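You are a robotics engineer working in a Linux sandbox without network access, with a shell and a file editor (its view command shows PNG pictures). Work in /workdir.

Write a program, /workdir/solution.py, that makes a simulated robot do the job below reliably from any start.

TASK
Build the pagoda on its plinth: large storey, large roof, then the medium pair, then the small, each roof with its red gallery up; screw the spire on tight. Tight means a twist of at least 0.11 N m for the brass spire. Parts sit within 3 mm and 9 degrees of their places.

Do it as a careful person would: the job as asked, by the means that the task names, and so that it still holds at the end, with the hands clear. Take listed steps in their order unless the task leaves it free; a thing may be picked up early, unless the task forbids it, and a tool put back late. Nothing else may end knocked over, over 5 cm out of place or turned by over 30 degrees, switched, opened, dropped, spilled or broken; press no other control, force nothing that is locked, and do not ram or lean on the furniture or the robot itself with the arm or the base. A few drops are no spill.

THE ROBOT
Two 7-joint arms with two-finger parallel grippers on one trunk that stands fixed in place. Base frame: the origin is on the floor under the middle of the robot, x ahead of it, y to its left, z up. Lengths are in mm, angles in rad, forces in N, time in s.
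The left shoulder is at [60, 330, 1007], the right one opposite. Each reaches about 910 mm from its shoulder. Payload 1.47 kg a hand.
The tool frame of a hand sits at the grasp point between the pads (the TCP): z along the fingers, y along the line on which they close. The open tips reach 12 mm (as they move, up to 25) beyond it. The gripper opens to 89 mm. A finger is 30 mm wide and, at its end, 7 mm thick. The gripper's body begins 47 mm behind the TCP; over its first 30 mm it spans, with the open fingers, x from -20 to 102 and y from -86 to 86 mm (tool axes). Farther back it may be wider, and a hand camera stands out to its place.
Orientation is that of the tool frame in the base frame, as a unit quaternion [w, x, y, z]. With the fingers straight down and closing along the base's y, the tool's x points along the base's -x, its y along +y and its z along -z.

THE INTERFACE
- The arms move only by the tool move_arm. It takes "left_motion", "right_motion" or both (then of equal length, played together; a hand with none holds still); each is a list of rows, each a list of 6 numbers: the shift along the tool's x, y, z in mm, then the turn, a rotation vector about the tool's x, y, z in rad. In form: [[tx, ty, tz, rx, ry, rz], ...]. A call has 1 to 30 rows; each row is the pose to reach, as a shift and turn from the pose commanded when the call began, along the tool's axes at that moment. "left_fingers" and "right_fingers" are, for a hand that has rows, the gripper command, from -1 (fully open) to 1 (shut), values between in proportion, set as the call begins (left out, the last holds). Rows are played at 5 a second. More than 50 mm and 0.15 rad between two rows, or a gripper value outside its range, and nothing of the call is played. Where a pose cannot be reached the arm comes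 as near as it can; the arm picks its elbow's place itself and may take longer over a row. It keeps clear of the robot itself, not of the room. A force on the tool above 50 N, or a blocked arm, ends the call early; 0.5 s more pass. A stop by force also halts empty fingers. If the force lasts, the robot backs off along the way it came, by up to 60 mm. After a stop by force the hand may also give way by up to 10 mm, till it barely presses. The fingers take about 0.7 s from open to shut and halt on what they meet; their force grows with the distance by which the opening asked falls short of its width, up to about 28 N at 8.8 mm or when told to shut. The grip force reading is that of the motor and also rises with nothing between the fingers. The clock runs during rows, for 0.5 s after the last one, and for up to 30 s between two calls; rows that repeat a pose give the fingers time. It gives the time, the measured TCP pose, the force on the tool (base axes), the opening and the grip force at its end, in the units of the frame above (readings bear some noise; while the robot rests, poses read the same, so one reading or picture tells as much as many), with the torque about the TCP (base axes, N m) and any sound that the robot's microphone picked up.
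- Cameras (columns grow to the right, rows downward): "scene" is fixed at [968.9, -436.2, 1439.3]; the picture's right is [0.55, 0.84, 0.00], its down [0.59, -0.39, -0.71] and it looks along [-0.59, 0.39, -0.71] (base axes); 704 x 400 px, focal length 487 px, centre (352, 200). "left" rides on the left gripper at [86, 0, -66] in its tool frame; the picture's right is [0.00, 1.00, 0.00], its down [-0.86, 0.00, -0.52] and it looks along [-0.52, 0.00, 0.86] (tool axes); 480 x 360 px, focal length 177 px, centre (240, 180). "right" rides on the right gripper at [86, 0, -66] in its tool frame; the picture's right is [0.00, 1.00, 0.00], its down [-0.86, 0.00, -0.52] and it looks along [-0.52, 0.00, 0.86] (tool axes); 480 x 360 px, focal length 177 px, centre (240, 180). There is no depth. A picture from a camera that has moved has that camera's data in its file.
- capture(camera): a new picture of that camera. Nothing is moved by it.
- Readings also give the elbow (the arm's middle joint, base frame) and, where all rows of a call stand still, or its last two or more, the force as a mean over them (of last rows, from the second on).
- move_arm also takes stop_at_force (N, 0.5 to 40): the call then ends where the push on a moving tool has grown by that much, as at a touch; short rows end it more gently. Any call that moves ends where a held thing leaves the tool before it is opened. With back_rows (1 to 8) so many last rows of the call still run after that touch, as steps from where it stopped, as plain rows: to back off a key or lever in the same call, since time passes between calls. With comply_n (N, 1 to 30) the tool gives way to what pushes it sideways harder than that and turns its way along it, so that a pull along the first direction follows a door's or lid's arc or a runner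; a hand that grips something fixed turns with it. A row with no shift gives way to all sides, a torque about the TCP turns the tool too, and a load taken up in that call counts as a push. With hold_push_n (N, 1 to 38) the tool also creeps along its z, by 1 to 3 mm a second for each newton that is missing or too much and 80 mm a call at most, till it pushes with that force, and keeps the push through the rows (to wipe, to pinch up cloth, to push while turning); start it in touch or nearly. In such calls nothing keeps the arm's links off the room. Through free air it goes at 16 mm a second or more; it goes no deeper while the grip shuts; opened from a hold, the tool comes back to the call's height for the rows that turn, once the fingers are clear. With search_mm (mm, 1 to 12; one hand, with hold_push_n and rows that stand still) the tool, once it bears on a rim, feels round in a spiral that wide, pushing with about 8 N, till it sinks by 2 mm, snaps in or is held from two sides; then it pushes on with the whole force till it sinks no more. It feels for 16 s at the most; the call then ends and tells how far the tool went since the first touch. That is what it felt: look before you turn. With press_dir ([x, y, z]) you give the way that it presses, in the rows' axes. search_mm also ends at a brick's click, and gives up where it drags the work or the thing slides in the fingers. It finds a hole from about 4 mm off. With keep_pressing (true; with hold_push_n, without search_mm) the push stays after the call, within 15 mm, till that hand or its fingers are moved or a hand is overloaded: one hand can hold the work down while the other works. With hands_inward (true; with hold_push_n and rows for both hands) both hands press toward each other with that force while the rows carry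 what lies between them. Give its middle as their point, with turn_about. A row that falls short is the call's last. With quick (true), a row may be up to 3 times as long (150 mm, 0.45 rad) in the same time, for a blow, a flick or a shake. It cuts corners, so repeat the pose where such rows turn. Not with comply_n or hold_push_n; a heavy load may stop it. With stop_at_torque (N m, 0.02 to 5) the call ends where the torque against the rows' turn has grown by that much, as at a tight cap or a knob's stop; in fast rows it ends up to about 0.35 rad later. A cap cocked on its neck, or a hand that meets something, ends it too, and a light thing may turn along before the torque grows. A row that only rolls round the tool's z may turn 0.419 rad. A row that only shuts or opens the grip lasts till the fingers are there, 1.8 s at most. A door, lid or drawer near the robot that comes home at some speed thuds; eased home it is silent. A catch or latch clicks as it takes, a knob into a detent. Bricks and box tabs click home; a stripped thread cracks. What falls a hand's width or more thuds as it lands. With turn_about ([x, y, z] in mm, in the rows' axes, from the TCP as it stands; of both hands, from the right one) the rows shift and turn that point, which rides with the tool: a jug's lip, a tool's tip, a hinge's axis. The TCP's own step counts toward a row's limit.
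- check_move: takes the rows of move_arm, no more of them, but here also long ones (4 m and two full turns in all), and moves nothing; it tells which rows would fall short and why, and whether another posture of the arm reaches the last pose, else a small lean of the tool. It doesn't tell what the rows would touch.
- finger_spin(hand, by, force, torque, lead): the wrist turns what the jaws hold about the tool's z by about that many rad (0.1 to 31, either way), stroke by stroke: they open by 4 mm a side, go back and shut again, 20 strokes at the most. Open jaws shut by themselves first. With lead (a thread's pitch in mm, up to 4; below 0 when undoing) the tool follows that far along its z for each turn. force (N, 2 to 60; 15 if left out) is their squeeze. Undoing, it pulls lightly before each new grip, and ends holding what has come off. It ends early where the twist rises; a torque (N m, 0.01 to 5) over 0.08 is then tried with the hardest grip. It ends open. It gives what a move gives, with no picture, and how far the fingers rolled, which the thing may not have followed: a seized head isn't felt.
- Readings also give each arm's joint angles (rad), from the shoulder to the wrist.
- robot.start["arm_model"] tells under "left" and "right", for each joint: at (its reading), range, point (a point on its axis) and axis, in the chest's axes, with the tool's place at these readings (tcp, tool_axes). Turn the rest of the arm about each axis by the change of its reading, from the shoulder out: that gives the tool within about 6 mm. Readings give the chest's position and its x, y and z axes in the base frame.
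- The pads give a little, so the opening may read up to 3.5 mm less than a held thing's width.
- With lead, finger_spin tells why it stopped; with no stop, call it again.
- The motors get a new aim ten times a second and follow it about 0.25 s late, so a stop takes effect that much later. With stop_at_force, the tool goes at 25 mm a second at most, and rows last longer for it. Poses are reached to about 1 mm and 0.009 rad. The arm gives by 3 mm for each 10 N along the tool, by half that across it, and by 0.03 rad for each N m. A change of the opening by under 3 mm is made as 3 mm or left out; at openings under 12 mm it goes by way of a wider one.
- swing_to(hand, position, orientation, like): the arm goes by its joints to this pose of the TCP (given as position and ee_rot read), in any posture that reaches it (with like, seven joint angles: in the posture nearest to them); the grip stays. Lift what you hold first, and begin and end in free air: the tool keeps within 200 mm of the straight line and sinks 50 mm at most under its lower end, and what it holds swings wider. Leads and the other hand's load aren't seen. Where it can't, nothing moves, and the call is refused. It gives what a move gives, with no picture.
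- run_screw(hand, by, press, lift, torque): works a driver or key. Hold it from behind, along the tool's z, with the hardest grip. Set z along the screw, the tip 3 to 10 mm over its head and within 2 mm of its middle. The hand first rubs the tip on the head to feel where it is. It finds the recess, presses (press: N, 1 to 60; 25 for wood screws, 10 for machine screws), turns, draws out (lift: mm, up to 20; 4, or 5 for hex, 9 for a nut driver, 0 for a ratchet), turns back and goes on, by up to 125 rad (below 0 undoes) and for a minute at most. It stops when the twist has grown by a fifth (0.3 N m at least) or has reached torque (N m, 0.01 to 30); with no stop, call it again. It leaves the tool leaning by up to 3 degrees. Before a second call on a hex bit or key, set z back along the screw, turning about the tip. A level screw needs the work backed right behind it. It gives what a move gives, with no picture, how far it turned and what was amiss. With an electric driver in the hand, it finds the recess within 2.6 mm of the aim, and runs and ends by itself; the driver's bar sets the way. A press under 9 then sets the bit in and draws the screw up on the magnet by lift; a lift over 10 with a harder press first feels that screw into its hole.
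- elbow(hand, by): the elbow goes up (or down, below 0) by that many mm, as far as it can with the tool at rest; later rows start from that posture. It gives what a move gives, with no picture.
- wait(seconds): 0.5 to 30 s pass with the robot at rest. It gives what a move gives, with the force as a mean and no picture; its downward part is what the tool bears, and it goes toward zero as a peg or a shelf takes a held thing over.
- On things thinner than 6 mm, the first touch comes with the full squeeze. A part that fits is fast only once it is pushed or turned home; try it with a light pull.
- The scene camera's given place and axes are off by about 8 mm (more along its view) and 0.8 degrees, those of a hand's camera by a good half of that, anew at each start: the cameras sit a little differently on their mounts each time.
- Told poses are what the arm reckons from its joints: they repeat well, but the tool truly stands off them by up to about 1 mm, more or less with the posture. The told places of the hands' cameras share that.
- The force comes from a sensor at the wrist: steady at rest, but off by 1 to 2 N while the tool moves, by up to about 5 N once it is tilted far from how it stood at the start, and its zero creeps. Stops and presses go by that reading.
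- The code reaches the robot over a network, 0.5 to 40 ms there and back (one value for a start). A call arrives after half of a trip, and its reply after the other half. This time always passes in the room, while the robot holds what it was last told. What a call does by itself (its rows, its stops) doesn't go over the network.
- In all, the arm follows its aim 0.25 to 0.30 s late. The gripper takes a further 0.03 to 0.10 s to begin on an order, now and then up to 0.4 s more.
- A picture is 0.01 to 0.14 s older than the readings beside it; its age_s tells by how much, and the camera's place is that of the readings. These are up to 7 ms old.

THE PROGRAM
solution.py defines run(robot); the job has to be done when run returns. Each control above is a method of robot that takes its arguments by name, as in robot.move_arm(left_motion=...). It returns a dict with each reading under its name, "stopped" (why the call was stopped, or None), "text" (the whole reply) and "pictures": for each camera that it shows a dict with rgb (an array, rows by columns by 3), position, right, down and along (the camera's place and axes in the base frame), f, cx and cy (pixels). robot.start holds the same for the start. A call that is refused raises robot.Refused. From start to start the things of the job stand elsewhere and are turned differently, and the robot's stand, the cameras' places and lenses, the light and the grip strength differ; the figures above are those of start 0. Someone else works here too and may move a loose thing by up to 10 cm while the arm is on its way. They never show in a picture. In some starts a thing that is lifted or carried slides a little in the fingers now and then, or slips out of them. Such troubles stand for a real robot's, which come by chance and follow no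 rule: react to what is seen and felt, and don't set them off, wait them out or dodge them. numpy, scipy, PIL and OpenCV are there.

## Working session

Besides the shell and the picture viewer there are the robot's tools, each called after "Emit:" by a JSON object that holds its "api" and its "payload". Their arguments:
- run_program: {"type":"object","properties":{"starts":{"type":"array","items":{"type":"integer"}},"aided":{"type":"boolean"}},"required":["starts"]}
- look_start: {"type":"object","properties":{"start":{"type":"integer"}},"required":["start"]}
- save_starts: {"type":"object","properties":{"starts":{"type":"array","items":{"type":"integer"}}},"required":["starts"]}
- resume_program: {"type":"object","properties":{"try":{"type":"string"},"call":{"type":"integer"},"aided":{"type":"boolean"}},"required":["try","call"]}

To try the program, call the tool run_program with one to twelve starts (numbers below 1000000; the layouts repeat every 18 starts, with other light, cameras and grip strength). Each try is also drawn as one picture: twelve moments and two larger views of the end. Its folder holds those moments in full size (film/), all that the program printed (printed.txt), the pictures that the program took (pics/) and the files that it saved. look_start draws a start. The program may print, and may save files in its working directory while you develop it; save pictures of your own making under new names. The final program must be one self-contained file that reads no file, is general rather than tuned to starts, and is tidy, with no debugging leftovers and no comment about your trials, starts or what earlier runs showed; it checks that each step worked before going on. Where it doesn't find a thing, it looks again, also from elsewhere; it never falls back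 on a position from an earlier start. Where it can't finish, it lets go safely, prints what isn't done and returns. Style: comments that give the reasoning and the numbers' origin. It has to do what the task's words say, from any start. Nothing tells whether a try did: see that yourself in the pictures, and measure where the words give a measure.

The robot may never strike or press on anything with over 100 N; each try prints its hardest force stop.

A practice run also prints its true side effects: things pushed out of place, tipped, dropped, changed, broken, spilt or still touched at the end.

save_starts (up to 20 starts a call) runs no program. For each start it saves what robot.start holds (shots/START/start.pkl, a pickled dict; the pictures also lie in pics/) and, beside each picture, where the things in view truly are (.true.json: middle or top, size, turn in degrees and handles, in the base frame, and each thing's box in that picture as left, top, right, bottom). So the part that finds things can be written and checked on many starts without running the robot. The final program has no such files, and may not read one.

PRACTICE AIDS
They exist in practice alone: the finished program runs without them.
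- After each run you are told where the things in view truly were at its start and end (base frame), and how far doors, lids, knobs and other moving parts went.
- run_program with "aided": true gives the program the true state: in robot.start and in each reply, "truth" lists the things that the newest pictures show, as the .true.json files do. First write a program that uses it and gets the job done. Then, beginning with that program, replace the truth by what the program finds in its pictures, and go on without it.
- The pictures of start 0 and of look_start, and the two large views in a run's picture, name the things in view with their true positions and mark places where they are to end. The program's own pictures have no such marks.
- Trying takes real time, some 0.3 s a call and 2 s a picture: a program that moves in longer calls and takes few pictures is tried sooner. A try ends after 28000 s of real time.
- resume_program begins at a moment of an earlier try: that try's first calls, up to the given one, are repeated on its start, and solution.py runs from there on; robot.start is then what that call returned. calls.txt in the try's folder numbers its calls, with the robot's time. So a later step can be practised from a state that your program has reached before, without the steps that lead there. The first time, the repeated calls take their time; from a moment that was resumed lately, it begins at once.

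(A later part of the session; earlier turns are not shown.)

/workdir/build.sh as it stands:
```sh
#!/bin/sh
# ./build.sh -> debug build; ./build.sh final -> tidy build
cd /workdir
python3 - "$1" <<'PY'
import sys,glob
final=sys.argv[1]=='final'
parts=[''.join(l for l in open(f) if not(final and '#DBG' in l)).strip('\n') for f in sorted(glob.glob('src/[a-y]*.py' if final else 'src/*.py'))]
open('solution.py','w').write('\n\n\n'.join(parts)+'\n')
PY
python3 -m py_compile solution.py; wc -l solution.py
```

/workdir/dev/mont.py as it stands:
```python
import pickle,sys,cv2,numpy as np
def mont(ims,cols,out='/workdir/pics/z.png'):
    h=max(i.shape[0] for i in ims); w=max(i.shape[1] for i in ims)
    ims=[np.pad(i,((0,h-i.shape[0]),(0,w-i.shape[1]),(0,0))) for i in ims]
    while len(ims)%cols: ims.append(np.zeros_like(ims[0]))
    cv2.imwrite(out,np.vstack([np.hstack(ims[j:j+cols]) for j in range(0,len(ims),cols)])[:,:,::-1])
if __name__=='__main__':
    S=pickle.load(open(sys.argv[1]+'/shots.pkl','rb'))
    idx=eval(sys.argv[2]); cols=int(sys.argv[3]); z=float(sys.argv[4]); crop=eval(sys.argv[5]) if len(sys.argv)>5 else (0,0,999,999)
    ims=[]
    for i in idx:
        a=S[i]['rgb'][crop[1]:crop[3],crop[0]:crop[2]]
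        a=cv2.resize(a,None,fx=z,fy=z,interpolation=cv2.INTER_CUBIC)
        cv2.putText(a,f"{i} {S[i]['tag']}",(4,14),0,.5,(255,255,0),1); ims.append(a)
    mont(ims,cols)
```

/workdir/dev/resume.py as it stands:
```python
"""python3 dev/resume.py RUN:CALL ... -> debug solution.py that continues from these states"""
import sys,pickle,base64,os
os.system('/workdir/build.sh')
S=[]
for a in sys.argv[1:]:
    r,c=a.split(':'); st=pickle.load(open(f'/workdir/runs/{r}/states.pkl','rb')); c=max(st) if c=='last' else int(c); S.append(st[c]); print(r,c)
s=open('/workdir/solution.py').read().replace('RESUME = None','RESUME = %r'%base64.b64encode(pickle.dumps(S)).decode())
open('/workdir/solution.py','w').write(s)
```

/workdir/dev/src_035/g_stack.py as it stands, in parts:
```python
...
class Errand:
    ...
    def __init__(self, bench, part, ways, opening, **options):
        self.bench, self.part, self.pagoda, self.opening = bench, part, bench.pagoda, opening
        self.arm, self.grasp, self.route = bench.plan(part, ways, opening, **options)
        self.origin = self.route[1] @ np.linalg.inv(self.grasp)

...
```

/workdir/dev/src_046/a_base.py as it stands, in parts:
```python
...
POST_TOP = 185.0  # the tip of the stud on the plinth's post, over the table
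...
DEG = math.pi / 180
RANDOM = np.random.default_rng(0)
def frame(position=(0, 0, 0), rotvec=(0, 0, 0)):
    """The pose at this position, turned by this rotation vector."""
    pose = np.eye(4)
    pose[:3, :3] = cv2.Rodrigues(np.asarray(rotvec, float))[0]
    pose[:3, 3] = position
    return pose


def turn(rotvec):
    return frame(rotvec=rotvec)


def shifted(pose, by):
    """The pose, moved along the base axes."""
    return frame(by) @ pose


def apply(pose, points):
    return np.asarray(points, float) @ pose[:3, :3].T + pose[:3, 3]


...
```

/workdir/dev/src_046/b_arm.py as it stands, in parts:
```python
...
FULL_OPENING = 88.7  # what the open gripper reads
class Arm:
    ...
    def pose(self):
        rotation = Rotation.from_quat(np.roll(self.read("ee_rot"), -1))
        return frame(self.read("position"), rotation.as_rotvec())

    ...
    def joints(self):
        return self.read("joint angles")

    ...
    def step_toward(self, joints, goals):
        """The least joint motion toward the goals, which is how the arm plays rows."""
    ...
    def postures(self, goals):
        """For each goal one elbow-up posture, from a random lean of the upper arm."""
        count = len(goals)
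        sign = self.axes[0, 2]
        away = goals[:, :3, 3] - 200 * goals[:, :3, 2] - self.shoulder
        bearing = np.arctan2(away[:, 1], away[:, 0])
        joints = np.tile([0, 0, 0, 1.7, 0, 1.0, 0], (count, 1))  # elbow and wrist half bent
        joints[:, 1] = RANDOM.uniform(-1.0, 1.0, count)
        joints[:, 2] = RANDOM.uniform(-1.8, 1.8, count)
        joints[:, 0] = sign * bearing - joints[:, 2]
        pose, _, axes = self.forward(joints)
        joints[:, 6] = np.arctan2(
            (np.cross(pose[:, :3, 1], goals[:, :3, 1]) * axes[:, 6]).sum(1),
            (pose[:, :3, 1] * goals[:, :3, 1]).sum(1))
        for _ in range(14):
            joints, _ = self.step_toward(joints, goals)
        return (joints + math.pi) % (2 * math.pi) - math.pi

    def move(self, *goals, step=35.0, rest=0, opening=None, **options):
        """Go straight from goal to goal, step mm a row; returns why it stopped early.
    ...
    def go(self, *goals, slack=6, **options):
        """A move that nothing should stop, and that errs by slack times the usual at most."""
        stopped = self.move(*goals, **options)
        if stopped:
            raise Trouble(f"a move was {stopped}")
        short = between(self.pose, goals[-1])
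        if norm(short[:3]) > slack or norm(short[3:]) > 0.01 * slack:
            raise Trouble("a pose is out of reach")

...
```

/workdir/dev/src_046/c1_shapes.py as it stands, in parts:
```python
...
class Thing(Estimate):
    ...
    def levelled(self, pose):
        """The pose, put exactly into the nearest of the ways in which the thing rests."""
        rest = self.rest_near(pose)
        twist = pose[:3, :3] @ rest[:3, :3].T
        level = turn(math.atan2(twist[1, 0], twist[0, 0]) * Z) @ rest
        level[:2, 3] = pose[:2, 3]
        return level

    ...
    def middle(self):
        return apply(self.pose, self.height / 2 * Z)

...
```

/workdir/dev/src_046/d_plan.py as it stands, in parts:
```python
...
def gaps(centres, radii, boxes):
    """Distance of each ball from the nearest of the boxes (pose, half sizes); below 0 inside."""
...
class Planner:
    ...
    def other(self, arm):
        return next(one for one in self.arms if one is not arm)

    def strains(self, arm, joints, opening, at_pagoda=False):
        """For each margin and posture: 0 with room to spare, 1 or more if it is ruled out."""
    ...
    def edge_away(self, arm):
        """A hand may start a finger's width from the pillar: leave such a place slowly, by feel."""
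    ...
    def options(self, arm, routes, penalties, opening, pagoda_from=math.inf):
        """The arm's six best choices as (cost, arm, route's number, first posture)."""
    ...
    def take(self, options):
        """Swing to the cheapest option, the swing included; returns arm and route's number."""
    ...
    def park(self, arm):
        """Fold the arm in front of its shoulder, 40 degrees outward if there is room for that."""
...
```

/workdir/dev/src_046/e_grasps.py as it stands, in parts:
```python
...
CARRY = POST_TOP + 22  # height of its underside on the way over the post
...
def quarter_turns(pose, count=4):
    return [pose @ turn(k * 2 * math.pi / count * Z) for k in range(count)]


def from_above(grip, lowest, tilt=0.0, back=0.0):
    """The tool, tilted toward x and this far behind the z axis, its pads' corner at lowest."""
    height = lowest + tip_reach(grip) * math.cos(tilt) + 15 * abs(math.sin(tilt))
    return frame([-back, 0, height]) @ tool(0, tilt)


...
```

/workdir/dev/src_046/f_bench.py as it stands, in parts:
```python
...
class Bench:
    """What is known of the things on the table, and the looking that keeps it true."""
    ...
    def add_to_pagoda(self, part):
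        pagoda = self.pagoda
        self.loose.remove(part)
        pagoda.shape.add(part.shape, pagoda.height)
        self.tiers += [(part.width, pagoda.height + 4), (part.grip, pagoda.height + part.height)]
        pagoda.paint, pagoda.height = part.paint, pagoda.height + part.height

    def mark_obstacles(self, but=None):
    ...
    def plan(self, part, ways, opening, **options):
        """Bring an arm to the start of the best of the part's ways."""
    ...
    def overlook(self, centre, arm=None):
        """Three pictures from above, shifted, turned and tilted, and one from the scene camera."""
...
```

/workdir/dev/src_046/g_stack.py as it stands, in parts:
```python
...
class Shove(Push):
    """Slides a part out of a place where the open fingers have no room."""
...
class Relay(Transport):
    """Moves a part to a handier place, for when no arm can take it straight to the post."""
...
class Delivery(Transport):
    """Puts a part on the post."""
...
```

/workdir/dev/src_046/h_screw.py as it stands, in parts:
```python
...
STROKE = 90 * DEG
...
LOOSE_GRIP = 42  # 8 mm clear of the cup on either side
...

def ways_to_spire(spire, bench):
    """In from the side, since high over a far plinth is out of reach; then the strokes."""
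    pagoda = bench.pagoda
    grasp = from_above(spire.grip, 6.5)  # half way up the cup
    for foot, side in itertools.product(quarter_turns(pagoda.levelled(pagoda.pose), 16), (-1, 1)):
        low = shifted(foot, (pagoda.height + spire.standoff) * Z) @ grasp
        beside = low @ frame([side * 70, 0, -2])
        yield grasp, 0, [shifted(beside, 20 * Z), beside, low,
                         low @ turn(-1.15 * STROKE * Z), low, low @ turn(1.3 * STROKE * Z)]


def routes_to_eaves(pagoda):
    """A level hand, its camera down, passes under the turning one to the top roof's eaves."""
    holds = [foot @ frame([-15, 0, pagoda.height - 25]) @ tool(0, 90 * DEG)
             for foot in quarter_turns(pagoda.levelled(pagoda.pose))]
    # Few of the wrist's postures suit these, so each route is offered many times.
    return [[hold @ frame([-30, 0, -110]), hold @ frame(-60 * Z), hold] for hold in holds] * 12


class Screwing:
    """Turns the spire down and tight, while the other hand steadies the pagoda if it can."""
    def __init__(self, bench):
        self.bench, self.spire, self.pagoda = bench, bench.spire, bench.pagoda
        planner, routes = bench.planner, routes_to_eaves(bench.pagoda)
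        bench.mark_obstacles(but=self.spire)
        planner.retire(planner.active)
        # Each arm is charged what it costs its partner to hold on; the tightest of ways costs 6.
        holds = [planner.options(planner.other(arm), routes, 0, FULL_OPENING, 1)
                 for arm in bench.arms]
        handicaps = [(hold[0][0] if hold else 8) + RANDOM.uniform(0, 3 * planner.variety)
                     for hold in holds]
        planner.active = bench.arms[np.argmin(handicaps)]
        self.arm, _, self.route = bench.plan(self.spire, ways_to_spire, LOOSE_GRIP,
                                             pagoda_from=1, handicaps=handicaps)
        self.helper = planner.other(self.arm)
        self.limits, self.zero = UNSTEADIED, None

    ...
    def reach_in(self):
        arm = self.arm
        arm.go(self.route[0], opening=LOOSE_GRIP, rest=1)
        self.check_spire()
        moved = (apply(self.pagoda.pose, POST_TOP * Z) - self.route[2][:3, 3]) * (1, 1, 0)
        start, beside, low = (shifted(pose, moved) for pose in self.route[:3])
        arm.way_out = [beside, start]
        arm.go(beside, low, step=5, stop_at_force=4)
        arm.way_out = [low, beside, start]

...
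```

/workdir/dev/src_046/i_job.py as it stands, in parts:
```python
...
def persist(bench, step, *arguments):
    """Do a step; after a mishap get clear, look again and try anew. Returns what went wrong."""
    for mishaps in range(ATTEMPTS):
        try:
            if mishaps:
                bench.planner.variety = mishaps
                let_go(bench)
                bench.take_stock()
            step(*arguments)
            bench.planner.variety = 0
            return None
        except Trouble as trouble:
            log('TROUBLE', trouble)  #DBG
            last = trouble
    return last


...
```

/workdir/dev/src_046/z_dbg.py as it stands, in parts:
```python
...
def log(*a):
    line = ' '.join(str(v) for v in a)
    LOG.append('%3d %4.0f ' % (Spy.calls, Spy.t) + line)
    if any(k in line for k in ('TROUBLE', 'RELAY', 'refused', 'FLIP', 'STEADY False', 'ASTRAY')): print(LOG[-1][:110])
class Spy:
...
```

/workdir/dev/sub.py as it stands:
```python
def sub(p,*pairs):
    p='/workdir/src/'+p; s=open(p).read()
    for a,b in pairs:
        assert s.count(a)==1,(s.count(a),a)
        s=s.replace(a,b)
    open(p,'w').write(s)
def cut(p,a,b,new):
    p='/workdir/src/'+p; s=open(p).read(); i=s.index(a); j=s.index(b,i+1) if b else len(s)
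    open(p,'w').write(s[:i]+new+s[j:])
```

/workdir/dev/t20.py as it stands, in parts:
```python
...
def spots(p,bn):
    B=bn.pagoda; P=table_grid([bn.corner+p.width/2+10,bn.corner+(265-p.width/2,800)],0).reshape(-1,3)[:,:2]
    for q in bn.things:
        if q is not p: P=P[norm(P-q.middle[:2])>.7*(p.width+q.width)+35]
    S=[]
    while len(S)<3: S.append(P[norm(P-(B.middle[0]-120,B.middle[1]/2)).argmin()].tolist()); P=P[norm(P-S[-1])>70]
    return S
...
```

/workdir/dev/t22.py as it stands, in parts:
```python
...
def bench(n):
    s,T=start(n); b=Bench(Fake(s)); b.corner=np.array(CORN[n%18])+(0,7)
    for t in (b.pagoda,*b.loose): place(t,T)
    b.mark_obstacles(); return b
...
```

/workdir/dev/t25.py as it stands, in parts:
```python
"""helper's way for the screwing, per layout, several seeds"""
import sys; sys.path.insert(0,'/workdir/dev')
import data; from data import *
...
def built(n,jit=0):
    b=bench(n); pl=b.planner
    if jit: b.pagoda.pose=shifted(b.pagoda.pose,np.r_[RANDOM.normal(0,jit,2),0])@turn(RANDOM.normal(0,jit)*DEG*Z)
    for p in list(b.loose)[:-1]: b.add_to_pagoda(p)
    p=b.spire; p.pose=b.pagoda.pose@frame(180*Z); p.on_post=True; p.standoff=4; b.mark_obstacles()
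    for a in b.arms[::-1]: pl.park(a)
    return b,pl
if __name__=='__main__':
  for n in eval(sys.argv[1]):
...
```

```bash
cd /workdir && cat > dev/t26.py <<'E'
import sys; sys.path.insert(0,'/workdir/dev')
import data; from data import *
from t25 import *
b,pl=built(9); a=b.arms[0]; print(a.limits.T)
b.pagoda.pose=b.pagoda.pose@turn(-3*DEG*Z); b.mark_obstacles(but=b.spire)
R=np.array(routes_to_eaves(b.pagoda)[:4])
for arm in b.arms:
 for r in R:
    q=arm.postures(np.repeat(r[:1],300,0)); W=0; ok=True
    for u,v in zip(r,r[1:]):
        for f in np.linspace(0,1,4):
            for _ in range(3): q,e=arm.step_toward(q,np.repeat((u+(v-u)*f)[None],300,0))
            W=np.maximum(W,pl.strains(arm,q,88,True)); ok&=e<.003
    print(arm.side,round(math.atan2(r[0][1,2],r[0][0,2])/DEG),ok.sum(),(q[ok,5]<0).sum())
    for sel in (q[:,5]<0,q[:,5]>0):
      for k in [k for k in np.argsort(W.max(0)) if ok[k] and sel[k]][:3]: print('   ',q[k],W[:,k])
E
OMP_NUM_THREADS=1 python3 dev/t26.py
```

```text
[[-3.05 -2.02 -3.05 -0.05 -3.05 -1.66 -3.05]
 [ 3.05  2.06  3.05  3.16  3.05  3.11  3.05]]
left 149 0 0
left -121 0 0
left -31 300 300
    [ 1.35  1.35 -1.01  1.8   0.3  -1.02 -2.28] [0.   0.   0.   0.   0.   1.45 0.   0.   0.   0.   1.43 0.   0.   0.   0.  ]
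    [-1.79 -1.36  2.12  1.8   0.3  -1.02 -2.27] [0.   0.   0.   0.   0.   1.45 0.   0.   0.   0.   1.46 0.   0.   0.   0.  ]
    [ 1.34  1.35 -1.01  1.8   0.3  -1.03 -2.28] [0.   0.   0.   0.   0.   1.46 0.   0.   0.   0.   1.42 0.   0.   0.   0.  ]
left 59 0 0
right 149 0 0
right -121 0 0
right -31 300 0
    [ 0.19  0.78  0.67  1.89 -2.1   1.73 -0.71] [0. 0. 0. 0. 0. 0. 0. 0. 0. 0. 0. 0. 0. 0. 0.]
    [ 0.25  0.76  0.6   1.88 -2.06  1.7  -0.69] [0. 0. 0. 0. 0. 0. 0. 0. 0. 0. 0. 0. 0. 0. 0.]
    [ 0.88  0.67 -0.17  1.86 -1.74  1.33 -0.59] [0. 0. 0. 0. 0. 0. 0. 0. 0. 0. 0. 0. 0. 0. 0.]
right 59 300 128
    [-1.05  1.66  1.53  2.09  0.88 -0.01  0.6 ] [1.22 0.   0.   0.   0.   0.8  0.   0.   0.   0.   0.   0.   0.   0.   0.  ]
    [ 2.09 -1.66 -1.61  2.09  0.87 -0.01  0.6 ] [1.22 0.   0.   0.   0.   0.81 0.   0.   0.   0.   0.   0.   0.   0.   0.  ]
    [ 2.09 -1.67 -1.61  2.09  0.85 -0.02  0.62] [1.22 0.   0.   0.   0.   0.84 0.   0.   0.   0.   0.   0.   0.   0.   0.  ]
    [ 2.1  -1.59 -1.63  2.05  1.09  0.04  0.43] [1.22 0.   0.   0.   0.   0.47 0.   0.   0.   0.   0.   0.   0.   0.   0.  ]
    [ 2.1  -1.55 -1.65  2.04  1.19  0.08  0.37] [1.22 0.   0.   0.   0.   0.25 0.   0.   0.   0.   0.   0.   0.   0.   0.  ]
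    [ 2.11 -1.54 -1.65  2.04  1.2   0.09  0.36] [1.22 0.   0.   0.   0.   0.21 0.   0.   0.   0.   0.   0.   0.   0.   0.  ]
```

View /workdir/runs/046_start132/pics/406_right.png

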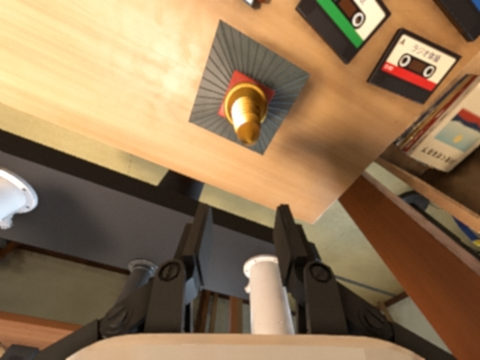

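```bash
cd /workdir && python3 - <<'E'
import sys; sys.path.insert(0,'dev')
from sub import *
sub('b_arm.py',('''        joints[:, 0] = sign * bearing - joints[:, 2]
''','''        joints[:, 0] = sign * bearing - joints[:, 2]
        joints[:, 4] = RANDOM.uniform(-3, 3, count) * (1 + goals[:, 2, 2])  # for a level hand
'''))
cut('h_screw.py','def ways_to_spire','def routes_to_eaves','''def ways_to_spire(spire, bench):
    """In from the side, since high over a far plinth is out of reach; then the strokes."""
    pagoda = bench.pagoda
    base = shifted(pagoda.levelled(pagoda.pose), (pagoda.height + spire.standoff) * Z)
    # The pads put up with a slight lean toward the robot, and each degree adds 5 mm of reach.
    for pose, side, lean in itertools.product(quarter_turns(base, 16), (-1, 1), (0, 2.5, 5)):
        # They take the upper half of the cup, which is 14 mm high.
        grasp = frame(10 * Z, -lean * DEG * pose[1, :3]) @ from_above(spire.grip, -3.5)
        low = pose @ grasp
        beside = low @ frame([side * 70, 0, -2])
        yield grasp, lean, [shifted(beside, 20 * Z), beside, low,
                            low @ turn(-1.15 * STROKE * Z), low, low @ turn(1.3 * STROKE * Z)]


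''')
sub('h_screw.py',('''        self.arm, _, self.route = bench.plan(self.spire, ways_to_spire, LOOSE_GRIP,
                                             pagoda_from=1, handicaps=handicaps)''','''        self.arm, self.grasp, self.route = bench.plan(
            self.spire, ways_to_spire, LOOSE_GRIP, pagoda_from=1, handicaps=handicaps)'''),
('''        moved = (apply(self.pagoda.pose, POST_TOP * Z) - self.route[2][:3, 3]) * (1, 1, 0)
''','''        planned = self.route[2] @ np.linalg.inv(self.grasp)
        moved = (apply(self.pagoda.pose, POST_TOP * Z) - planned[:3, 3]) * (1, 1, 0)
'''))
sub('i_job.py',('''            log('TROUBLE', trouble)  #DBG
            last = trouble
''','''            log('TROUBLE', trouble)  #DBG
            print(f"Mishap: {trouble}.")
            last = trouble
'''))
sub('b_arm.py',('''f"a move was {stopped}"''','''f"a move was {stopped.split(';')[0]}"'''))
sub('z_dbg.py',("('TROUBLE', 'RELAY',","('TROUBLE bump', 'RELAY',"))
E
cat > dev/t27.py <<'E'
"""whole offline plan on mixed layouts: arrangement i on the stand of layout n, random yaws"""
import sys; sys.path.insert(0,'/workdir/dev')
import data; from data import *
from t22 import *
import t20
data.log=lambda *a: last.append(a)
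Bench.free_spots=lambda b,p: t20.spots(p,b)
def mixed(k):
    g=np.random.default_rng(k); n,i=g.integers(18,size=2); b=bench(n); o=bench(i)
    for t,u in zip(b.things,o.things): t.pose=shifted(u.pose,np.r_[b.corner-o.corner,0])
    for t in b.things:
        was=t.pose; m=t.middle*(1,1,0)
        for _ in range(20):
            t.pose=frame(m+np.r_[g.normal(0,8,2),0],g.uniform(0,6.3)*Z)@frame(-m)@was
            if gaps(apply(t.pose,t.shape.edges[:,:3]),0,[u.bounds for u in b.things if u is not t]).min()>18 and min(t.middle[:2]-b.corner)>10: break
        else: t.pose=was
    b.mark_obstacles(); return n,i,b
if __name__=='__main__':
  for k in eval(sys.argv[1]):
    n,i,b=mixed(k); pl=b.planner; out=[]; t0=time.time()
    def do(name,f):
        try: r=f(); out.append('%s%s%.1f'%(name,last[-1][1][0],last[-1][3]+last[-1][5])); return r
        except Trouble: out.append(name+'NONE')
    pl.edge_away(b.arms[1])
    for a in b.arms:
        do('',lambda: pl.park(pl.other(a))); pl.active=a; do('',lambda: b.overlook(b.pagoda.middle,a))
    for p in list(b.loose):
        e=do('|',lambda: Delivery(b,p))
        if not e:
            out.append(str(p.middle[:2].round())); r=do('R',lambda: Relay(b,p)) or do('V',lambda: Shove(b,p))
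            if r:
                end=r.route[-2 if isinstance(r,Shove) else -1]; r.arm.move(*r.route,shifted(end,CARRY*Z)); p.pose=end@np.linalg.inv(r.grasp); e=do('',lambda: Delivery(b,p))
        if e: e.arm.move(*e.route,e.route[-2])
        if p is b.spire: p.pose=b.pagoda.pose@frame(180*Z); p.standoff=4; p.on_post=True; e and e.arm.move(shifted(e.route[-1]@frame(-70*Z),30*Z))
        else: b.add_to_pagoda(p)
    e=do('|S',lambda: Screwing(b))
    if e: out.append('%.0f'%(math.acos(min(1,-e.route[2][2,2]))/DEG)); e.arm.move(*e.route[:3]); R=routes_to_eaves(b.pagoda); do('H',lambda: pl.take(pl.options(e.helper,R,0,FULL_OPENING,1)))
    print('%3d %2d %2d'%(k,n,i),b.pagoda.middle[:2].round(),*out,flush=True)
E
(OMP_NUM_THREADS=1 nohup python3 dev/t27.py "range(0,30)" > /tmp/a.txt 2>&1 &  OMP_NUM_THREADS=1 timeout 570 python3 dev/t25.py "[9,1,4,13]" 6;  OMP_NUM_THREADS=1 nohup python3 dev/t27.py "range(30,58)" > /tmp/b.txt 2>&1 & ) ; sleep 400; cat /tmp/a.txt /tmp/b.txt
```

```text
 9 r1.3 n6 H0.6+0.5 | r2.4 n6 H1.7+0.4 | r1.5 n6 H0.8+0.4 | r1.1 n6 H0.4+0.3 | r1.5 n6 H0.8+0.2 | r1.5 n6 H0.8+0.4 53s
 1 r3.2 n6 H0.5+0.2 | r3.6 n6 H0.3+0.1 | r4.1 n6 H0.5+0.3 | r3.4 n6 H0.5+0.2 | r3.5 n6 H0.5+0.4 | r4.3 n6 H0.2+0.3 61s
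 4 r2.8 n6 H0.3+0.0 | r3.4 n6 H0.4+0.4 | l4.1 n6 H0.4+0.4 | r4.0 n6 H0.4+0.4 | l3.2 n6 H1.6+0.3 | l3.3 n6 H1.6+0.4 76s
13 l1.6 n6 H1.6+0.4 | l1.8 n6 H1.6+0.5 | l1.7 n6 H1.6+0.2 | l1.4 n6 H1.6+0.4 | l1.7 n6 H1.6+0.3 | l1.8 n6 H1.6+0.3 41s
Still running in the background as job /tmp/bash_jobs.1000/5c057fc13de3 (pid 10097).
```

```bash
cd /workdir && cat > dev/inj4.py <<'E'
_w = ways_to_spire
def ways_to_spire(spire, bench):
    return [(g, 0, r) for g, c, r in _w(spire, bench) if c == 5]
E
grep "  state" runs/041_start109/log.txt | tail -4; python3 dev/resume.py 041_start112:last 041_start121:last 041_start116:last && cat dev/inj4.py >> solution.py
```

```text
202  384   state 202
224  423   state 224
368  672   state 368
406  734   state 406
2158 solution.py
041_start112 226
041_start121 277
041_start116 254
```

Emit:
{"api": "resume_program", "payload": {"try": "041_start112", "call": 226, "aided": true}}

```text
start 112: the program ran to its end; ended at 673 s after 158 calls; force stops 0; side effects: none; picture: runs/047_start112/film.png
truly, at the start (base frame, mm): pagoda plinth middle [660.0, 0.0, 853.0], turned -87.0 degrees; large pagoda storey middle [669.0, -211.0, 776.0], turned 4.0 degrees; large pagoda roof middle [650.0, 125.0, 772.0], turned -101.0 degrees; medium pagoda storey middle [624.0, 255.0, 774.0], turned -12.0 degrees; medium pagoda roof middle [668.0, -114.0, 772.0], turned 75.0 degrees; small pagoda storey middle [522.0, -156.0, 772.0], turned 96.0 degrees; small pagoda roof middle [533.0, 53.0, 772.0], turned 5.0 degrees; brass spire middle [559.0, 165.0, 769.0], turned -78.0 degrees; cassette middle [790.0, -210.0, 764.0], turned -82.0 degrees; cassette middle [795.0, -80.0, 764.0], turned -100.0 degrees
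truly, at the end (base frame, mm): pagoda plinth middle [661.0, 0.0, 853.0], turned -89.0 degrees; large pagoda storey middle [661.0, 0.0, 798.0], turned 93.0 degrees; large pagoda roof middle [661.0, 1.0, 825.0], turned -89.0 degrees; medium pagoda storey middle [661.0, 1.0, 851.0], turned 1.0 degrees; medium pagoda roof middle [661.0, 1.0, 876.0], turned 92.0 degrees; small pagoda storey middle [661.0, 0.0, 900.0], turned 1.0 degrees; small pagoda roof middle [661.0, 0.0, 924.0], turned 3.0 degrees; brass spire middle [661.0, 0.0, 971.0], turned 179.0 degrees
truly, parts that move: right bench drawer slides from 0 (shut) to 320 (open) mm: 0 at the start, 0 to 0 on the way, 0 at the end; disc player open catch slides from 0 (shut) to 6 (open) mm: -0 at the start, -0 to -0 on the way, -0 at the end; eject key slides from 0 (shut) to 8 (open) mm: -0 at the start, -0 to -0 on the way, -0 at the end; cassette tray slides from 0 (shut) to 86 (open) mm: 0.3 at the start, 0.3 to 0.3 on the way, 0.3 at the end; radio power key slides from 0 (shut) to 2 (open) mm: -0 at the start, -0 to -0 on the way, -0 at the end; disc player lid turns from 0 (shut) to 100 (open) degrees: 0.1 at the start, 0.1 to 0.1 on the way, 0.1 at the end; left bench drawer slides from 0 (shut) to 320 (open) mm: 0 at the start, 0 to 0 on the way, 0 at the end; disc player play key slides from 0 (shut) to 2 (open) mm: -0 at the start, -0 to -0 on the way, -0 at the end
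The spire has taken a twist of 0.34 N m.
The pagoda is built and its spire is tight.
calls 384 t 672.7 cpu 6 real 767
```

Emit:
{"api": "resume_program", "payload": {"try": "041_start121", "call": 277, "aided": true}}

```text
start 121: the program ran to its end; ended at 754 s after 146 calls; force stops 0; side effects: none; picture: runs/048_start121/film.png
truly, at the start (base frame, mm): pagoda plinth middle [683.0, 66.0, 853.0], turned -180.0 degrees; large pagoda storey middle [576.0, -37.0, 776.0], turned 89.0 degrees; large pagoda roof middle [571.0, 192.0, 772.0], turned 15.0 degrees; medium pagoda storey middle [690.0, 258.0, 774.0], turned 15.0 degrees; medium pagoda roof middle [585.0, -135.0, 772.0], turned -126.0 degrees; small pagoda storey middle [686.0, -36.0, 772.0], turned 160.0 degrees; small pagoda roof middle [566.0, 57.0, 772.0], turned 163.0 degrees; brass spire middle [571.0, 307.0, 769.0], turned 148.0 degrees; cassette middle [790.0, -160.0, 764.0], turned -82.0 degrees; cassette middle [795.0, -30.0, 764.0], turned -100.0 degrees
truly, at the end (base frame, mm): pagoda plinth middle [684.0, 67.0, 853.0], turned 180.0 degrees; large pagoda roof middle [684.0, 67.0, 825.0], turned 0.0 degrees; medium pagoda roof middle [683.0, 67.0, 876.0], turned -90.0 degrees; small pagoda roof middle [684.0, 67.0, 924.0], turned -179.0 degrees; brass spire middle [684.0, 67.0, 971.0], turned -96.0 degrees
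truly, parts that move: right bench drawer slides from 0 (shut) to 320 (open) mm: 0 at the start, 0 to 0 on the way, 0 at the end; disc player open catch slides from 0 (shut) to 6 (open) mm: -0 at the start, -0 to -0 on the way, -0 at the end; eject key slides from 0 (shut) to 8 (open) mm: -0 at the start, -0 to -0 on the way, -0 at the end; radio rewind key slides from 0 (shut) to 2 (open) mm: -0 at the start, -0 to -0 on the way, -0 at the end; disc player lid turns from 0 (shut) to 100 (open) degrees: 0.1 at the start, 0.1 to 0.1 on the way, 0.1 at the end; radio play key slides from 0 (shut) to 2 (open) mm: -0 at the start, -0 to -0 on the way, -0 at the end; cassette tray slides from 0 (shut) to 86 (open) mm: 0.3 at the start, 0.3 to 0.3 on the way, 0.3 at the end; disc player play key slides from 0 (shut) to 2 (open) mm: -0 at the start, -0 to -0 on the way, -0 at the end
The spire has taken a twist of 0.35 N m.
The pagoda is built and its spire is tight.
calls 423 t 754.0 cpu 7 real 1001
```

```bash
cd /workdir && for d in runs/047* runs/048*; do grep -v "saw\|TRUE yaw" $d/log.txt | cut -c1-170 | grep -v "   grip"; done; cat /tmp/a.txt /tmp/b.txt
```

```text
227    0 spire
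227    0   state 227
227    0   state 227
227    0   plan left 1 0.16 [-0.39 -0.8  -0.19  2.37 -0.14  1.57 -1.92] 0.0
232  438   plan right 22 0.98 [ 0.61  0.51 -0.23  1.32  0.08  1.25 -0.86] 0.28
238  447   on post? spire 0.66/1.0 [-0. -1.  0.] Y 0.68/1.0 [-0. -1. -0.] Y
239  452   plan left 11 0.41 [-0.33  0.77  0.34  1.63  1.38  1.42  0.78] 0.0
246  466   STEADY 68.1 [-1.3  0.1 -1.6]
254  474    TRUE -87.0 22.0
262  484   stroke 2.09 [ 0.17  0.78 -0.05 -0.02] False
265  487    TRUE -88.0 -68.0
269  494   stroke 1.8 [ 0.08  0.75 -0.14  0.01] False
273  502   stroke 3.36 [-0.27 -0.29 -0.38  0.02] False
276  505    TRUE -87.0 113.0
280  512   stroke 1.82 [-0.23  1.16  0.3  -0.  ] False
285  520   stroke 3.42 [ 0.79 -2.06 -0.77  0.03] False
288  524    TRUE -87.0 -70.0
291  530   stroke 1.85 [0.66 0.34 0.07 0.01] False
295  537   stroke 3.42 [-0.03 -1.63 -0.41 -0.  ] False
298  540    TRUE -87.0 110.0
302  547   stroke 1.87 [-2.37 -1.   -0.66  0.03] False
308  557   stroke 3.49 [-0.45 -0.88 -0.47  0.  ] False
311  560    TRUE -88.0 -74.0
314  566   stroke 1.92 [ 0.57  0.78 -0.01  0.03] False
318  573   stroke 3.49 [ 0.06 -0.87 -0.54  0.02] False
321  577    TRUE -88.0 105.0
325  584   stroke 1.94 [ 0.89  0.53 -0.4   0.  ] False
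329  591   stroke 3.52 [ 0.59 -0.84 -0.3   0.02] False
332  594    TRUE -88.0 -76.0
335  601   stroke 1.95 [ 1.27  0.19 -0.24  0.02] False
339  608   stroke 3.52 [ 0.34 -1.16 -0.45  0.02] False
342  611    TRUE -88.0 104.0
347  619   stroke 2.0 [ 0.21 -0.16 -0.52  0.04] False
353  628   stroke 3.61 [ 0.35 -0.69 -1.16  0.11] False
356  632    TRUE -88.0 -81.0
359  641   stroke 1.41 [ 0.79  0.65 -0.07  0.11] False
363  646      > move_arm stopped in row 3 (right hand): the torque grew by the amount asked; the commanded pose is now the measured one
363  646   stroke 1.61 [ 0.2   0.27 -0.57 -0.03] True
366  648    TRUE -89.0 179.0
370  652   tighten 25.5 [0.   0.41 0.34] 
   push [0.62 0.5  1.5 ] fz -0.22574975880098835
374  658   plan left 4 0.14 [-0.87 -0.79  0.1   2.37  0.07  1.56  0.95] 0.0
381  668   on post? spire 0.62/0.9 [-1.  0. -0.] Y 0.68/1.0 [ 3. -3.  7.] Y
381  668   plan right 4 0.12 [-0.26 -0.83 -0.27  2.36 -0.2   1.59 -0.79] 0.16
278    0 spire
278    0   state 278
278    0   state 278
278    0   plan left 5 0.16 [ 0.26 -1.   -0.53  2.34 -0.44  1.72  2.68] 0.2
282  530   plan left 18 0.94 [ 0.5   0.48 -0.    1.35 -0.04  1.23  0.93] 0.0
288  540   on post? spire 0.78/1.0 [-0. -1. -3.] Y 0.77/1.0 [-1. -0. -0.] Y
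289  545   plan right 8 0.32 [ 0.79  0.46  0.18  2.09 -2.16  1.28 -0.53] 0.43
296  558   STEADY 68.1 [-1.  -3.6 -3.7]
301  563    TRUE -179.0 114.0
304  569   stroke 1.89 [2.29 0.96 0.12 0.02] False
309  577   stroke 3.49 [-0.01 -1.15 -0.6   0.  ] False
312  580    TRUE -179.0 -67.0
315  586   stroke 1.91 [-0.01 -0.88 -0.47  0.02] False
319  593   stroke 3.49 [ 0.69 -1.21 -0.55 -0.02] False
322  596    TRUE -179.0 113.0
326  603   stroke 1.93 [-0.41 -1.01 -1.74 -0.  ] False
330  610   stroke 3.51 [-0.16 -0.52 -0.24  0.  ] False
333  614    TRUE 179.0 -68.0
339  622   stroke 2.01 [-0.42 -0.52 -0.18  0.01] False
343  629   stroke 3.59 [ 1.4  -0.77 -0.52 -0.03] False
346  633    TRUE 180.0 109.0
349  639   stroke 1.38 [-1.58 -1.09  0.07 -0.  ] False
353  646   stroke 2.96 [-0.33 -0.38 -0.36  0.01] False
356  650    TRUE 180.0 -70.0
359  656   stroke 1.38 [-0.57 -0.01 -0.44  0.01] False
363  663   stroke 2.95 [-0.23  0.19 -0.31  0.  ] False
366  666    TRUE 180.0 113.0
371  674   stroke 2.06 [-1.51 -1.08 -1.96 -0.01] False
374  677    TRUE 180.0 24.0
378  683   stroke 1.77 [ 0.58  0.45  0.28 -0.  ] False
382  690   stroke 3.34 [ 0.65 -0.45 -0.14  0.02] False
385  694    TRUE 180.0 -149.0
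388  700   stroke 1.77 [-1.55 -0.52 -0.01  0.02] False
392  708   stroke 3.34 [-0.18  0.87 -0.34  0.07] False
395  712    TRUE -180.0 32.0
398  719   stroke 1.77 [-0.82 -0.47 -0.17  0.14] False
402  725      > move_arm stopped in row 9 (left hand): the torque grew by the amount asked; the commanded pose is now the measured one
402  725   stroke 2.46 [ 0.1  -0.91 -0.16  0.  ] True
405  728    TRUE 180.0 -96.0
409  732   tighten 25.5 [0.   0.36 0.35] 
   push [0.95 1.45 0.67] fz -0.045861958883205545
413  738   plan right 4 0.15 [ 0.31 -1.02 -0.54  2.33 -0.46  1.74 -0.43] 0.29
420  749   on post? spire 0.66/1.0 [-1.  0.  1.] Y 0.74/0.8 [-1.  1. -2.] Y
420  749   plan left 4 0.12 [-0.19 -0.84 -0.31  2.36 -0.23  1.6   1.34] 0.0
  0 15 11 [539.  67.] r1.3 l0.3 l0.1 r1.3 |r1.6 |r0.7 |r2.8 |r0.7 |r1.3 |r2.5 |l1.2 |Sl0.9 0 Hr3.6
  1  8  9 [569. -47.] r0.4 l0.7 l0.1 r1.6 |r1.4 |r1.0 |r0.9 |r1.9 |r2.8 |r1.5 |l1.3 |Sl0.9 0 Hr1.4
  2 15  4 [568.  48.] r0.9 l0.3 l0.1 r1.3 |r1.3 |r1.1 |r1.2 |r1.6 |r1.8 |r1.5 |l1.1 |Sl0.9 0 Hr2.8
  3 14  1 [626. 107.] r0.5 l0.6 l0.1 r2.1 |r1.4 |l0.7 |l0.8 |l1.5 |l3.5 |l2.4 |l2.6 |Sl0.9 0 Hr0.6
  4 13 16 [662.  68.] r0.1 l0.7 l0.1 r2.0 |r1.6 |l0.7 |l0.8 |l1.8 |l4.3 |l1.7 |NONE [691. -35.] Rr1.2 l2.9 |Sl0.9 0 Hr2.1
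  5 12 14 [582. 218.] r0.5 l0.3 l0.5 r3.9 |r1.1 |l0.7 |l0.8 |l1.0 |l1.3 |l2.0 |l1.8 |Sl1.4 0 Hr2.0
  6  8  9 [573. -45.] r0.5 l0.7 l0.1 r0.9 |r1.6 |r0.7 |r1.1 |r2.4 |r2.9 |r1.7 |l1.2 |Sr1.3 0 Hl0.7
  7 17 11 [542.  60.] r0.7 l0.3 l0.1 r1.7 |r1.2 |r1.1 |r1.9 |r1.6 |r2.8 |r2.8 |l2.0 |Sl1.1 0 Hr0.9
  8 12  5 [585. 158.] r0.5 l0.3 l0.6 r2.0 |r0.8 |r1.6 |l0.5 |l1.1 |l1.1 |l0.8 |l2.8 |Sl1.5 0 Hr2.8
  9  7 15 [555. -29.] r0.4 l0.7 l0.1 r0.8 |r1.2 |l0.5 |l1.3 |l0.8 |r2.3 |r1.8 |l3.0 |Sr1.4 0 Hl0.4
 10 13 17 [678.  24.] r0.1 l1.2 l0.1 r2.6 |r1.5 |l1.1 |l1.5 |l1.4 |l4.3 |l1.5 |l1.8 |Sl4.5 3 Hr3.0
 11  2  2 [ 618. -105.] r0.1 l1.2 l0.1 r0.5 |r2.9 |r1.4 |l0.5 |r1.9 |r1.6 |r2.4 |r1.6 |Sr1.1 0 Hl0.4
 12 11  4 [665.  55.] r0.4 l0.7 l0.1 r1.7 |r1.3 |l1.7 |l1.5 |l1.1 |r4.6 |l1.5 |l1.9 |Sl1.0 0 Hr0.7
 13 16 15 [535. 110.] r0.4 l0.4 l0.1 r1.2 |r1.5 |l0.7 |l1.4 |l1.2 |l1.6 |l1.1 |l2.5 |Sr1.4 0 Hl0.2
 14  2 14 [615.   4.] r0.1 l0.7 l0.1 r0.7 |r1.1 |r1.1 |l0.8 |l1.7 |r1.3 |r2.6 |r2.1 |Sr1.4 0 Hl0.5
 15 16 12 [583. 109.] r1.4 l0.9 l0.1 r2.4 |r1.5 |r0.8 |r1.6 |r1.5 |l3.1 |l1.2 |l4.0 |Sr3.3 0 Hl0.8
 16  9 10 [653. -51.] r0.1 l1.2 l0.1 r1.1 |r1.6 |r1.1 |r1.2 |r1.3 |r2.5 |r1.6 |l1.5 |Sr1.3 0 Hl0.2
 17 13 15 [628.  62.] r0.1 l0.7 l0.1 r1.6 |r1.6 |l0.9 |l1.6 |l0.7 |r3.9 |l1.2 |l1.5 |Sl1.0 0 Hr2.1
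 18 16  7 [565.  55.] r0.6 l0.7 l0.1 r1.1 |l1.6 |l1.3 |l0.7 |l1.6 |l2.0 |l1.1 |l1.0 |Sr1.4 0 HNONE
 19 10  7 [532. -97.] r1.8 l0.7 l0.1 r2.2 |r1.2 |r0.9 |r0.7 |r3.3 |r1.8 |r0.9 |r0.9 |Sl1.0 0 HNONE
 20 16  5 [588. 161.] r0.7 l0.3 l0.5 r1.9 |r0.6 |r1.9 |l0.6 |l1.1 |l1.2 |l0.8 |l3.8 |Sl0.9 0 Hr3.5
 21  5 14 [585. 203.] r0.3 l0.3 l0.5 r3.9 |r1.9 |l0.7 |l0.8 |l0.8 |l0.8 |l1.8 |l2.4 |Sl1.0 0 Hr4.9
 22 13  6 [674.  55.] r0.1 l0.7 l0.1 r2.4 |r1.5 |l0.6 |l1.0 |r2.1 |l1.9 |l1.9 |l1.8 |Sl1.4 0 Hr0.7
 23  0 12 [627. -75.] r0.1 l1.2 l0.1 r1.0 |r1.5 |r1.5 |r1.4 |r1.3 |r2.8 |r1.9 |r2.4 |Sr1.3 0 Hl0.3
 24  6  5 [494.   5.] r2.5 l0.2 l0.1 r0.3 |r1.0 |r1.2 |l0.5 |r1.1 |r0.9 |r1.0 |r1.8 |Sr0.9 0 Hl1.6
 25  9  2 [657. -58.] r0.1 l1.2 l0.1 r1.0 |r1.5 |r2.2 |l0.5 |r2.2 |r2.0 |r2.7 |l1.6 |Sr1.3 0 Hl0.2
 26 15  8 [543.  45.] r1.0 l0.3 l0.1 r1.1 |r1.3 |l0.7 |l1.4 |l1.2 |l2.2 |l1.8 |l2.4 |Sl0.9 0 Hr3.2
 27  0 12 [631. -67.] r0.1 l1.2 l0.1 r1.1 |r2.0 |r0.7 |r2.2 |r2.0 |r2.0 |r1.8 |l4.4 |Sr1.2 0 Hl0.7
 28 11 15 [636.  62.] r0.3 l0.7 l0.1 r1.7 |r1.4 |l0.7 |l1.4 |l0.8 |r4.7 |r1.9 |l2.2 |Sl0.9 0 Hr0.7
 29 16  0 [555.  72.] r1.4 l0.4 l0.2 r1.8 |r2.1 |r1.7 |r1.2 |r2.2 |r2.6 |r1.6 |l0.9 |Sl0.9 0 Hr3.2
 30  1  4 [669. -51.] r0.1 l1.5 l0.1 r0.8 |r1.4 |r0.8 |r2.0 |r3.0 |r1.9 |r1.3 |r3.0 |Sr1.4 0 Hl2.7
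 31  9 16 [661. -26.] r0.1 l1.2 l0.1 r1.3 |r1.2 |r0.9 |l1.3 |r1.3 |r3.6 |r2.4 |r3.7 |Sr1.8 0 Hl0.2
 32 15  2 [564.  43.] r0.6 l0.3 l0.1 r1.2 |r1.6 |r2.2 |l0.4 |l1.8 |l1.6 |l2.5 |l1.9 |Sl1.0 0 Hr0.8
 33 15  7 [569.   5.] r0.6 l0.5 l0.1 r1.1 |r1.6 |l1.0 |l1.0 |l1.7 |l2.1 |l1.2 |l0.9 |Sr1.7 0 Hl1.3
 34  1  0 [660. -81.] r0.1 l1.9 l0.1 r0.9 |r2.4 |r0.6 |r1.2 |r2.6 |r2.5 |r1.9 |l2.1 |Sr1.2 0 Hl0.4
 35  1  6 [678. -46.] r0.1 l2.0 l0.1 r0.8 |r1.2 |r0.9 |r1.0 |r1.3 |r4.6 |r1.5 |l1.6 |Sr2.8 0 Hl2.9
 36  6  3 [491. -61.] r2.5 l0.4 l0.1 r0.3 |r1.8 |r0.7 |r1.0 |r1.6 |r3.1 |r1.6 |r1.5 |Sr1.0 0 Hl1.9
 37  2 12 [623. -91.] r0.1 l1.2 l0.1 r0.7 |r1.6 |r0.6 |r1.3 |r1.5 |r1.9 |r1.0 |r2.4 |Sr1.1 0 Hl0.8
 38  4  8 [668. -12.] r0.1 l1.2 l0.1 r1.3 |r2.0 |l0.8 |l0.9 |r2.5 |r2.7 |l1.9 |l1.5 |Sr4.3 0 Hl0.4
 39 17  9 [564.   1.] r0.7 l0.4 l0.1 r1.0 |r1.3 |r1.2 |r0.8 |r2.4 |r3.3 |r1.4 |l1.8 |Sl0.9 0 Hr0.8
 40 10 13 [525. -42.] r1.8 l0.3 l0.1 r1.6 |r1.4 |r1.2 |r3.0 |r1.5 |r1.1 |r1.3 |r1.2 |Sr2.4 0 Hl0.6
 41 11 17 [669.  32.] r0.3 l0.7 l0.1 r2.1 |r1.4 |r1.0 |l1.0 |r2.0 |r4.6 |r2.3 |l1.5 |Sl2.0 0 Hr0.7
 42  1 13 [677. -28.] r0.1 l1.4 l0.1 r1.0 |r1.1 |r2.0 |l0.6 |l1.4 |r1.2 |r2.2 |l1.7 |Sr4.5 0 Hl2.7
 43  9 11 [642. -44.] r0.1 l1.2 l0.1 r1.1 |r1.4 |r1.4 |l1.2 |r1.6 |r1.7 |r2.1 |l1.8 |Sr1.5 0 Hl0.6
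 44 12  2 [558.  88.] r0.5 l0.4 l0.1 r1.3 |r2.1 |l0.8 |l0.8 |l3.0 |l1.4 |l1.9 |l1.3 |Sl0.9 0 Hr3.3
 45 16 10 [566.  94.] r1.1 l0.4 l0.1 r1.6 |r1.6 |l0.6 |l0.8 |l1.8 |l2.7 |l2.5 |l1.1 |Sr1.7 0 Hl0.4
 46  9 16 [660. -27.] r0.1 l1.2 l0.1 r1.1 |r1.3 |r0.9 |l1.0 |r1.4 |r2.9 |r2.4 |r2.7 |Sr1.6 0 Hl0.3
 47  1 13 [674. -40.] r0.1 l1.5 l0.1 r0.8 |r1.3 |r1.2 |l1.7 |l1.9 |r1.3 |r1.6 |l1.4 |Sr2.5 0 Hl2.9
 48  2  6 [ 631. -103.] r0.1 l1.2 l0.1 r0.8 |r1.3 |r1.2 |r1.1 |r1.3 |r1.4 |r1.3 |r1.8 |Sr1.3 0 Hl0.7
 49  0  6 [629. -98.] r0.1 l1.2 l0.1 r1.0 |r3.7 |r1.8 |r1.1 |r1.8 |r1.0 |r1.3 |r1.6 |Sr1.5 0 Hl0.5
 50 14 14 [619. 222.] r0.5 l0.3 l0.1 r3.9 |l1.1 |l0.7 |l1.0 |l1.3 |l0.9 |l2.2 |l1.4 |Sl1.8 0 Hr1.7
 51  6 16 [473. -34.] r2.6 l0.4 l0.1 r0.3 |r1.6 |r0.6 |r1.3 |r1.1 |r2.7 |r1.4 |r2.9 |Sr0.9 0 Hl2.5
 52 17 11 [542.  61.] r0.5 l0.3 l0.1 r1.2 |r1.5 |r0.7 |r1.5 |r0.7 |r2.4 |r2.2 |l1.3 |Sl0.9 0 Hr3.1
 53 13  0 [649.  24.] r0.1 l0.7 l0.1 r1.6 |r2.2 |l0.7 |l1.1 |r3.8 |r4.6 |l2.2 |l1.1 |Sl1.0 0 Hr1.0
 54  5  4 [547. 109.] r0.4 l0.3 l0.5 r1.1 |r1.4 |l0.5 |l0.9 |l1.5 |l1.4 |l1.4 |l1.6 |Sr2.1 0 Hl0.4
 55 17 14 [563. 167.] r0.7 l0.3 l0.6 r1.8 |r1.1 |l0.7 |l1.4 |l0.8 |l1.1 |l1.6 |l1.2 |Sl1.4 0 Hr1.0
 56  6 13 [486. -20.] r2.6 l0.4 l0.2 r0.3 |r1.3 |r0.8 |r0.5 |r1.3 |r1.0 |r1.2 |r1.3 |Sr0.9 0 Hl2.4
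 57  1 12 [683. -18.] r0.1 l1.5 l0.1 r1.5 |r2.9 |r3.1 |r1.8 |r2.0 |r3.9 |l1.0 |l1.5 |Sr6.4 3 Hl1.8
```

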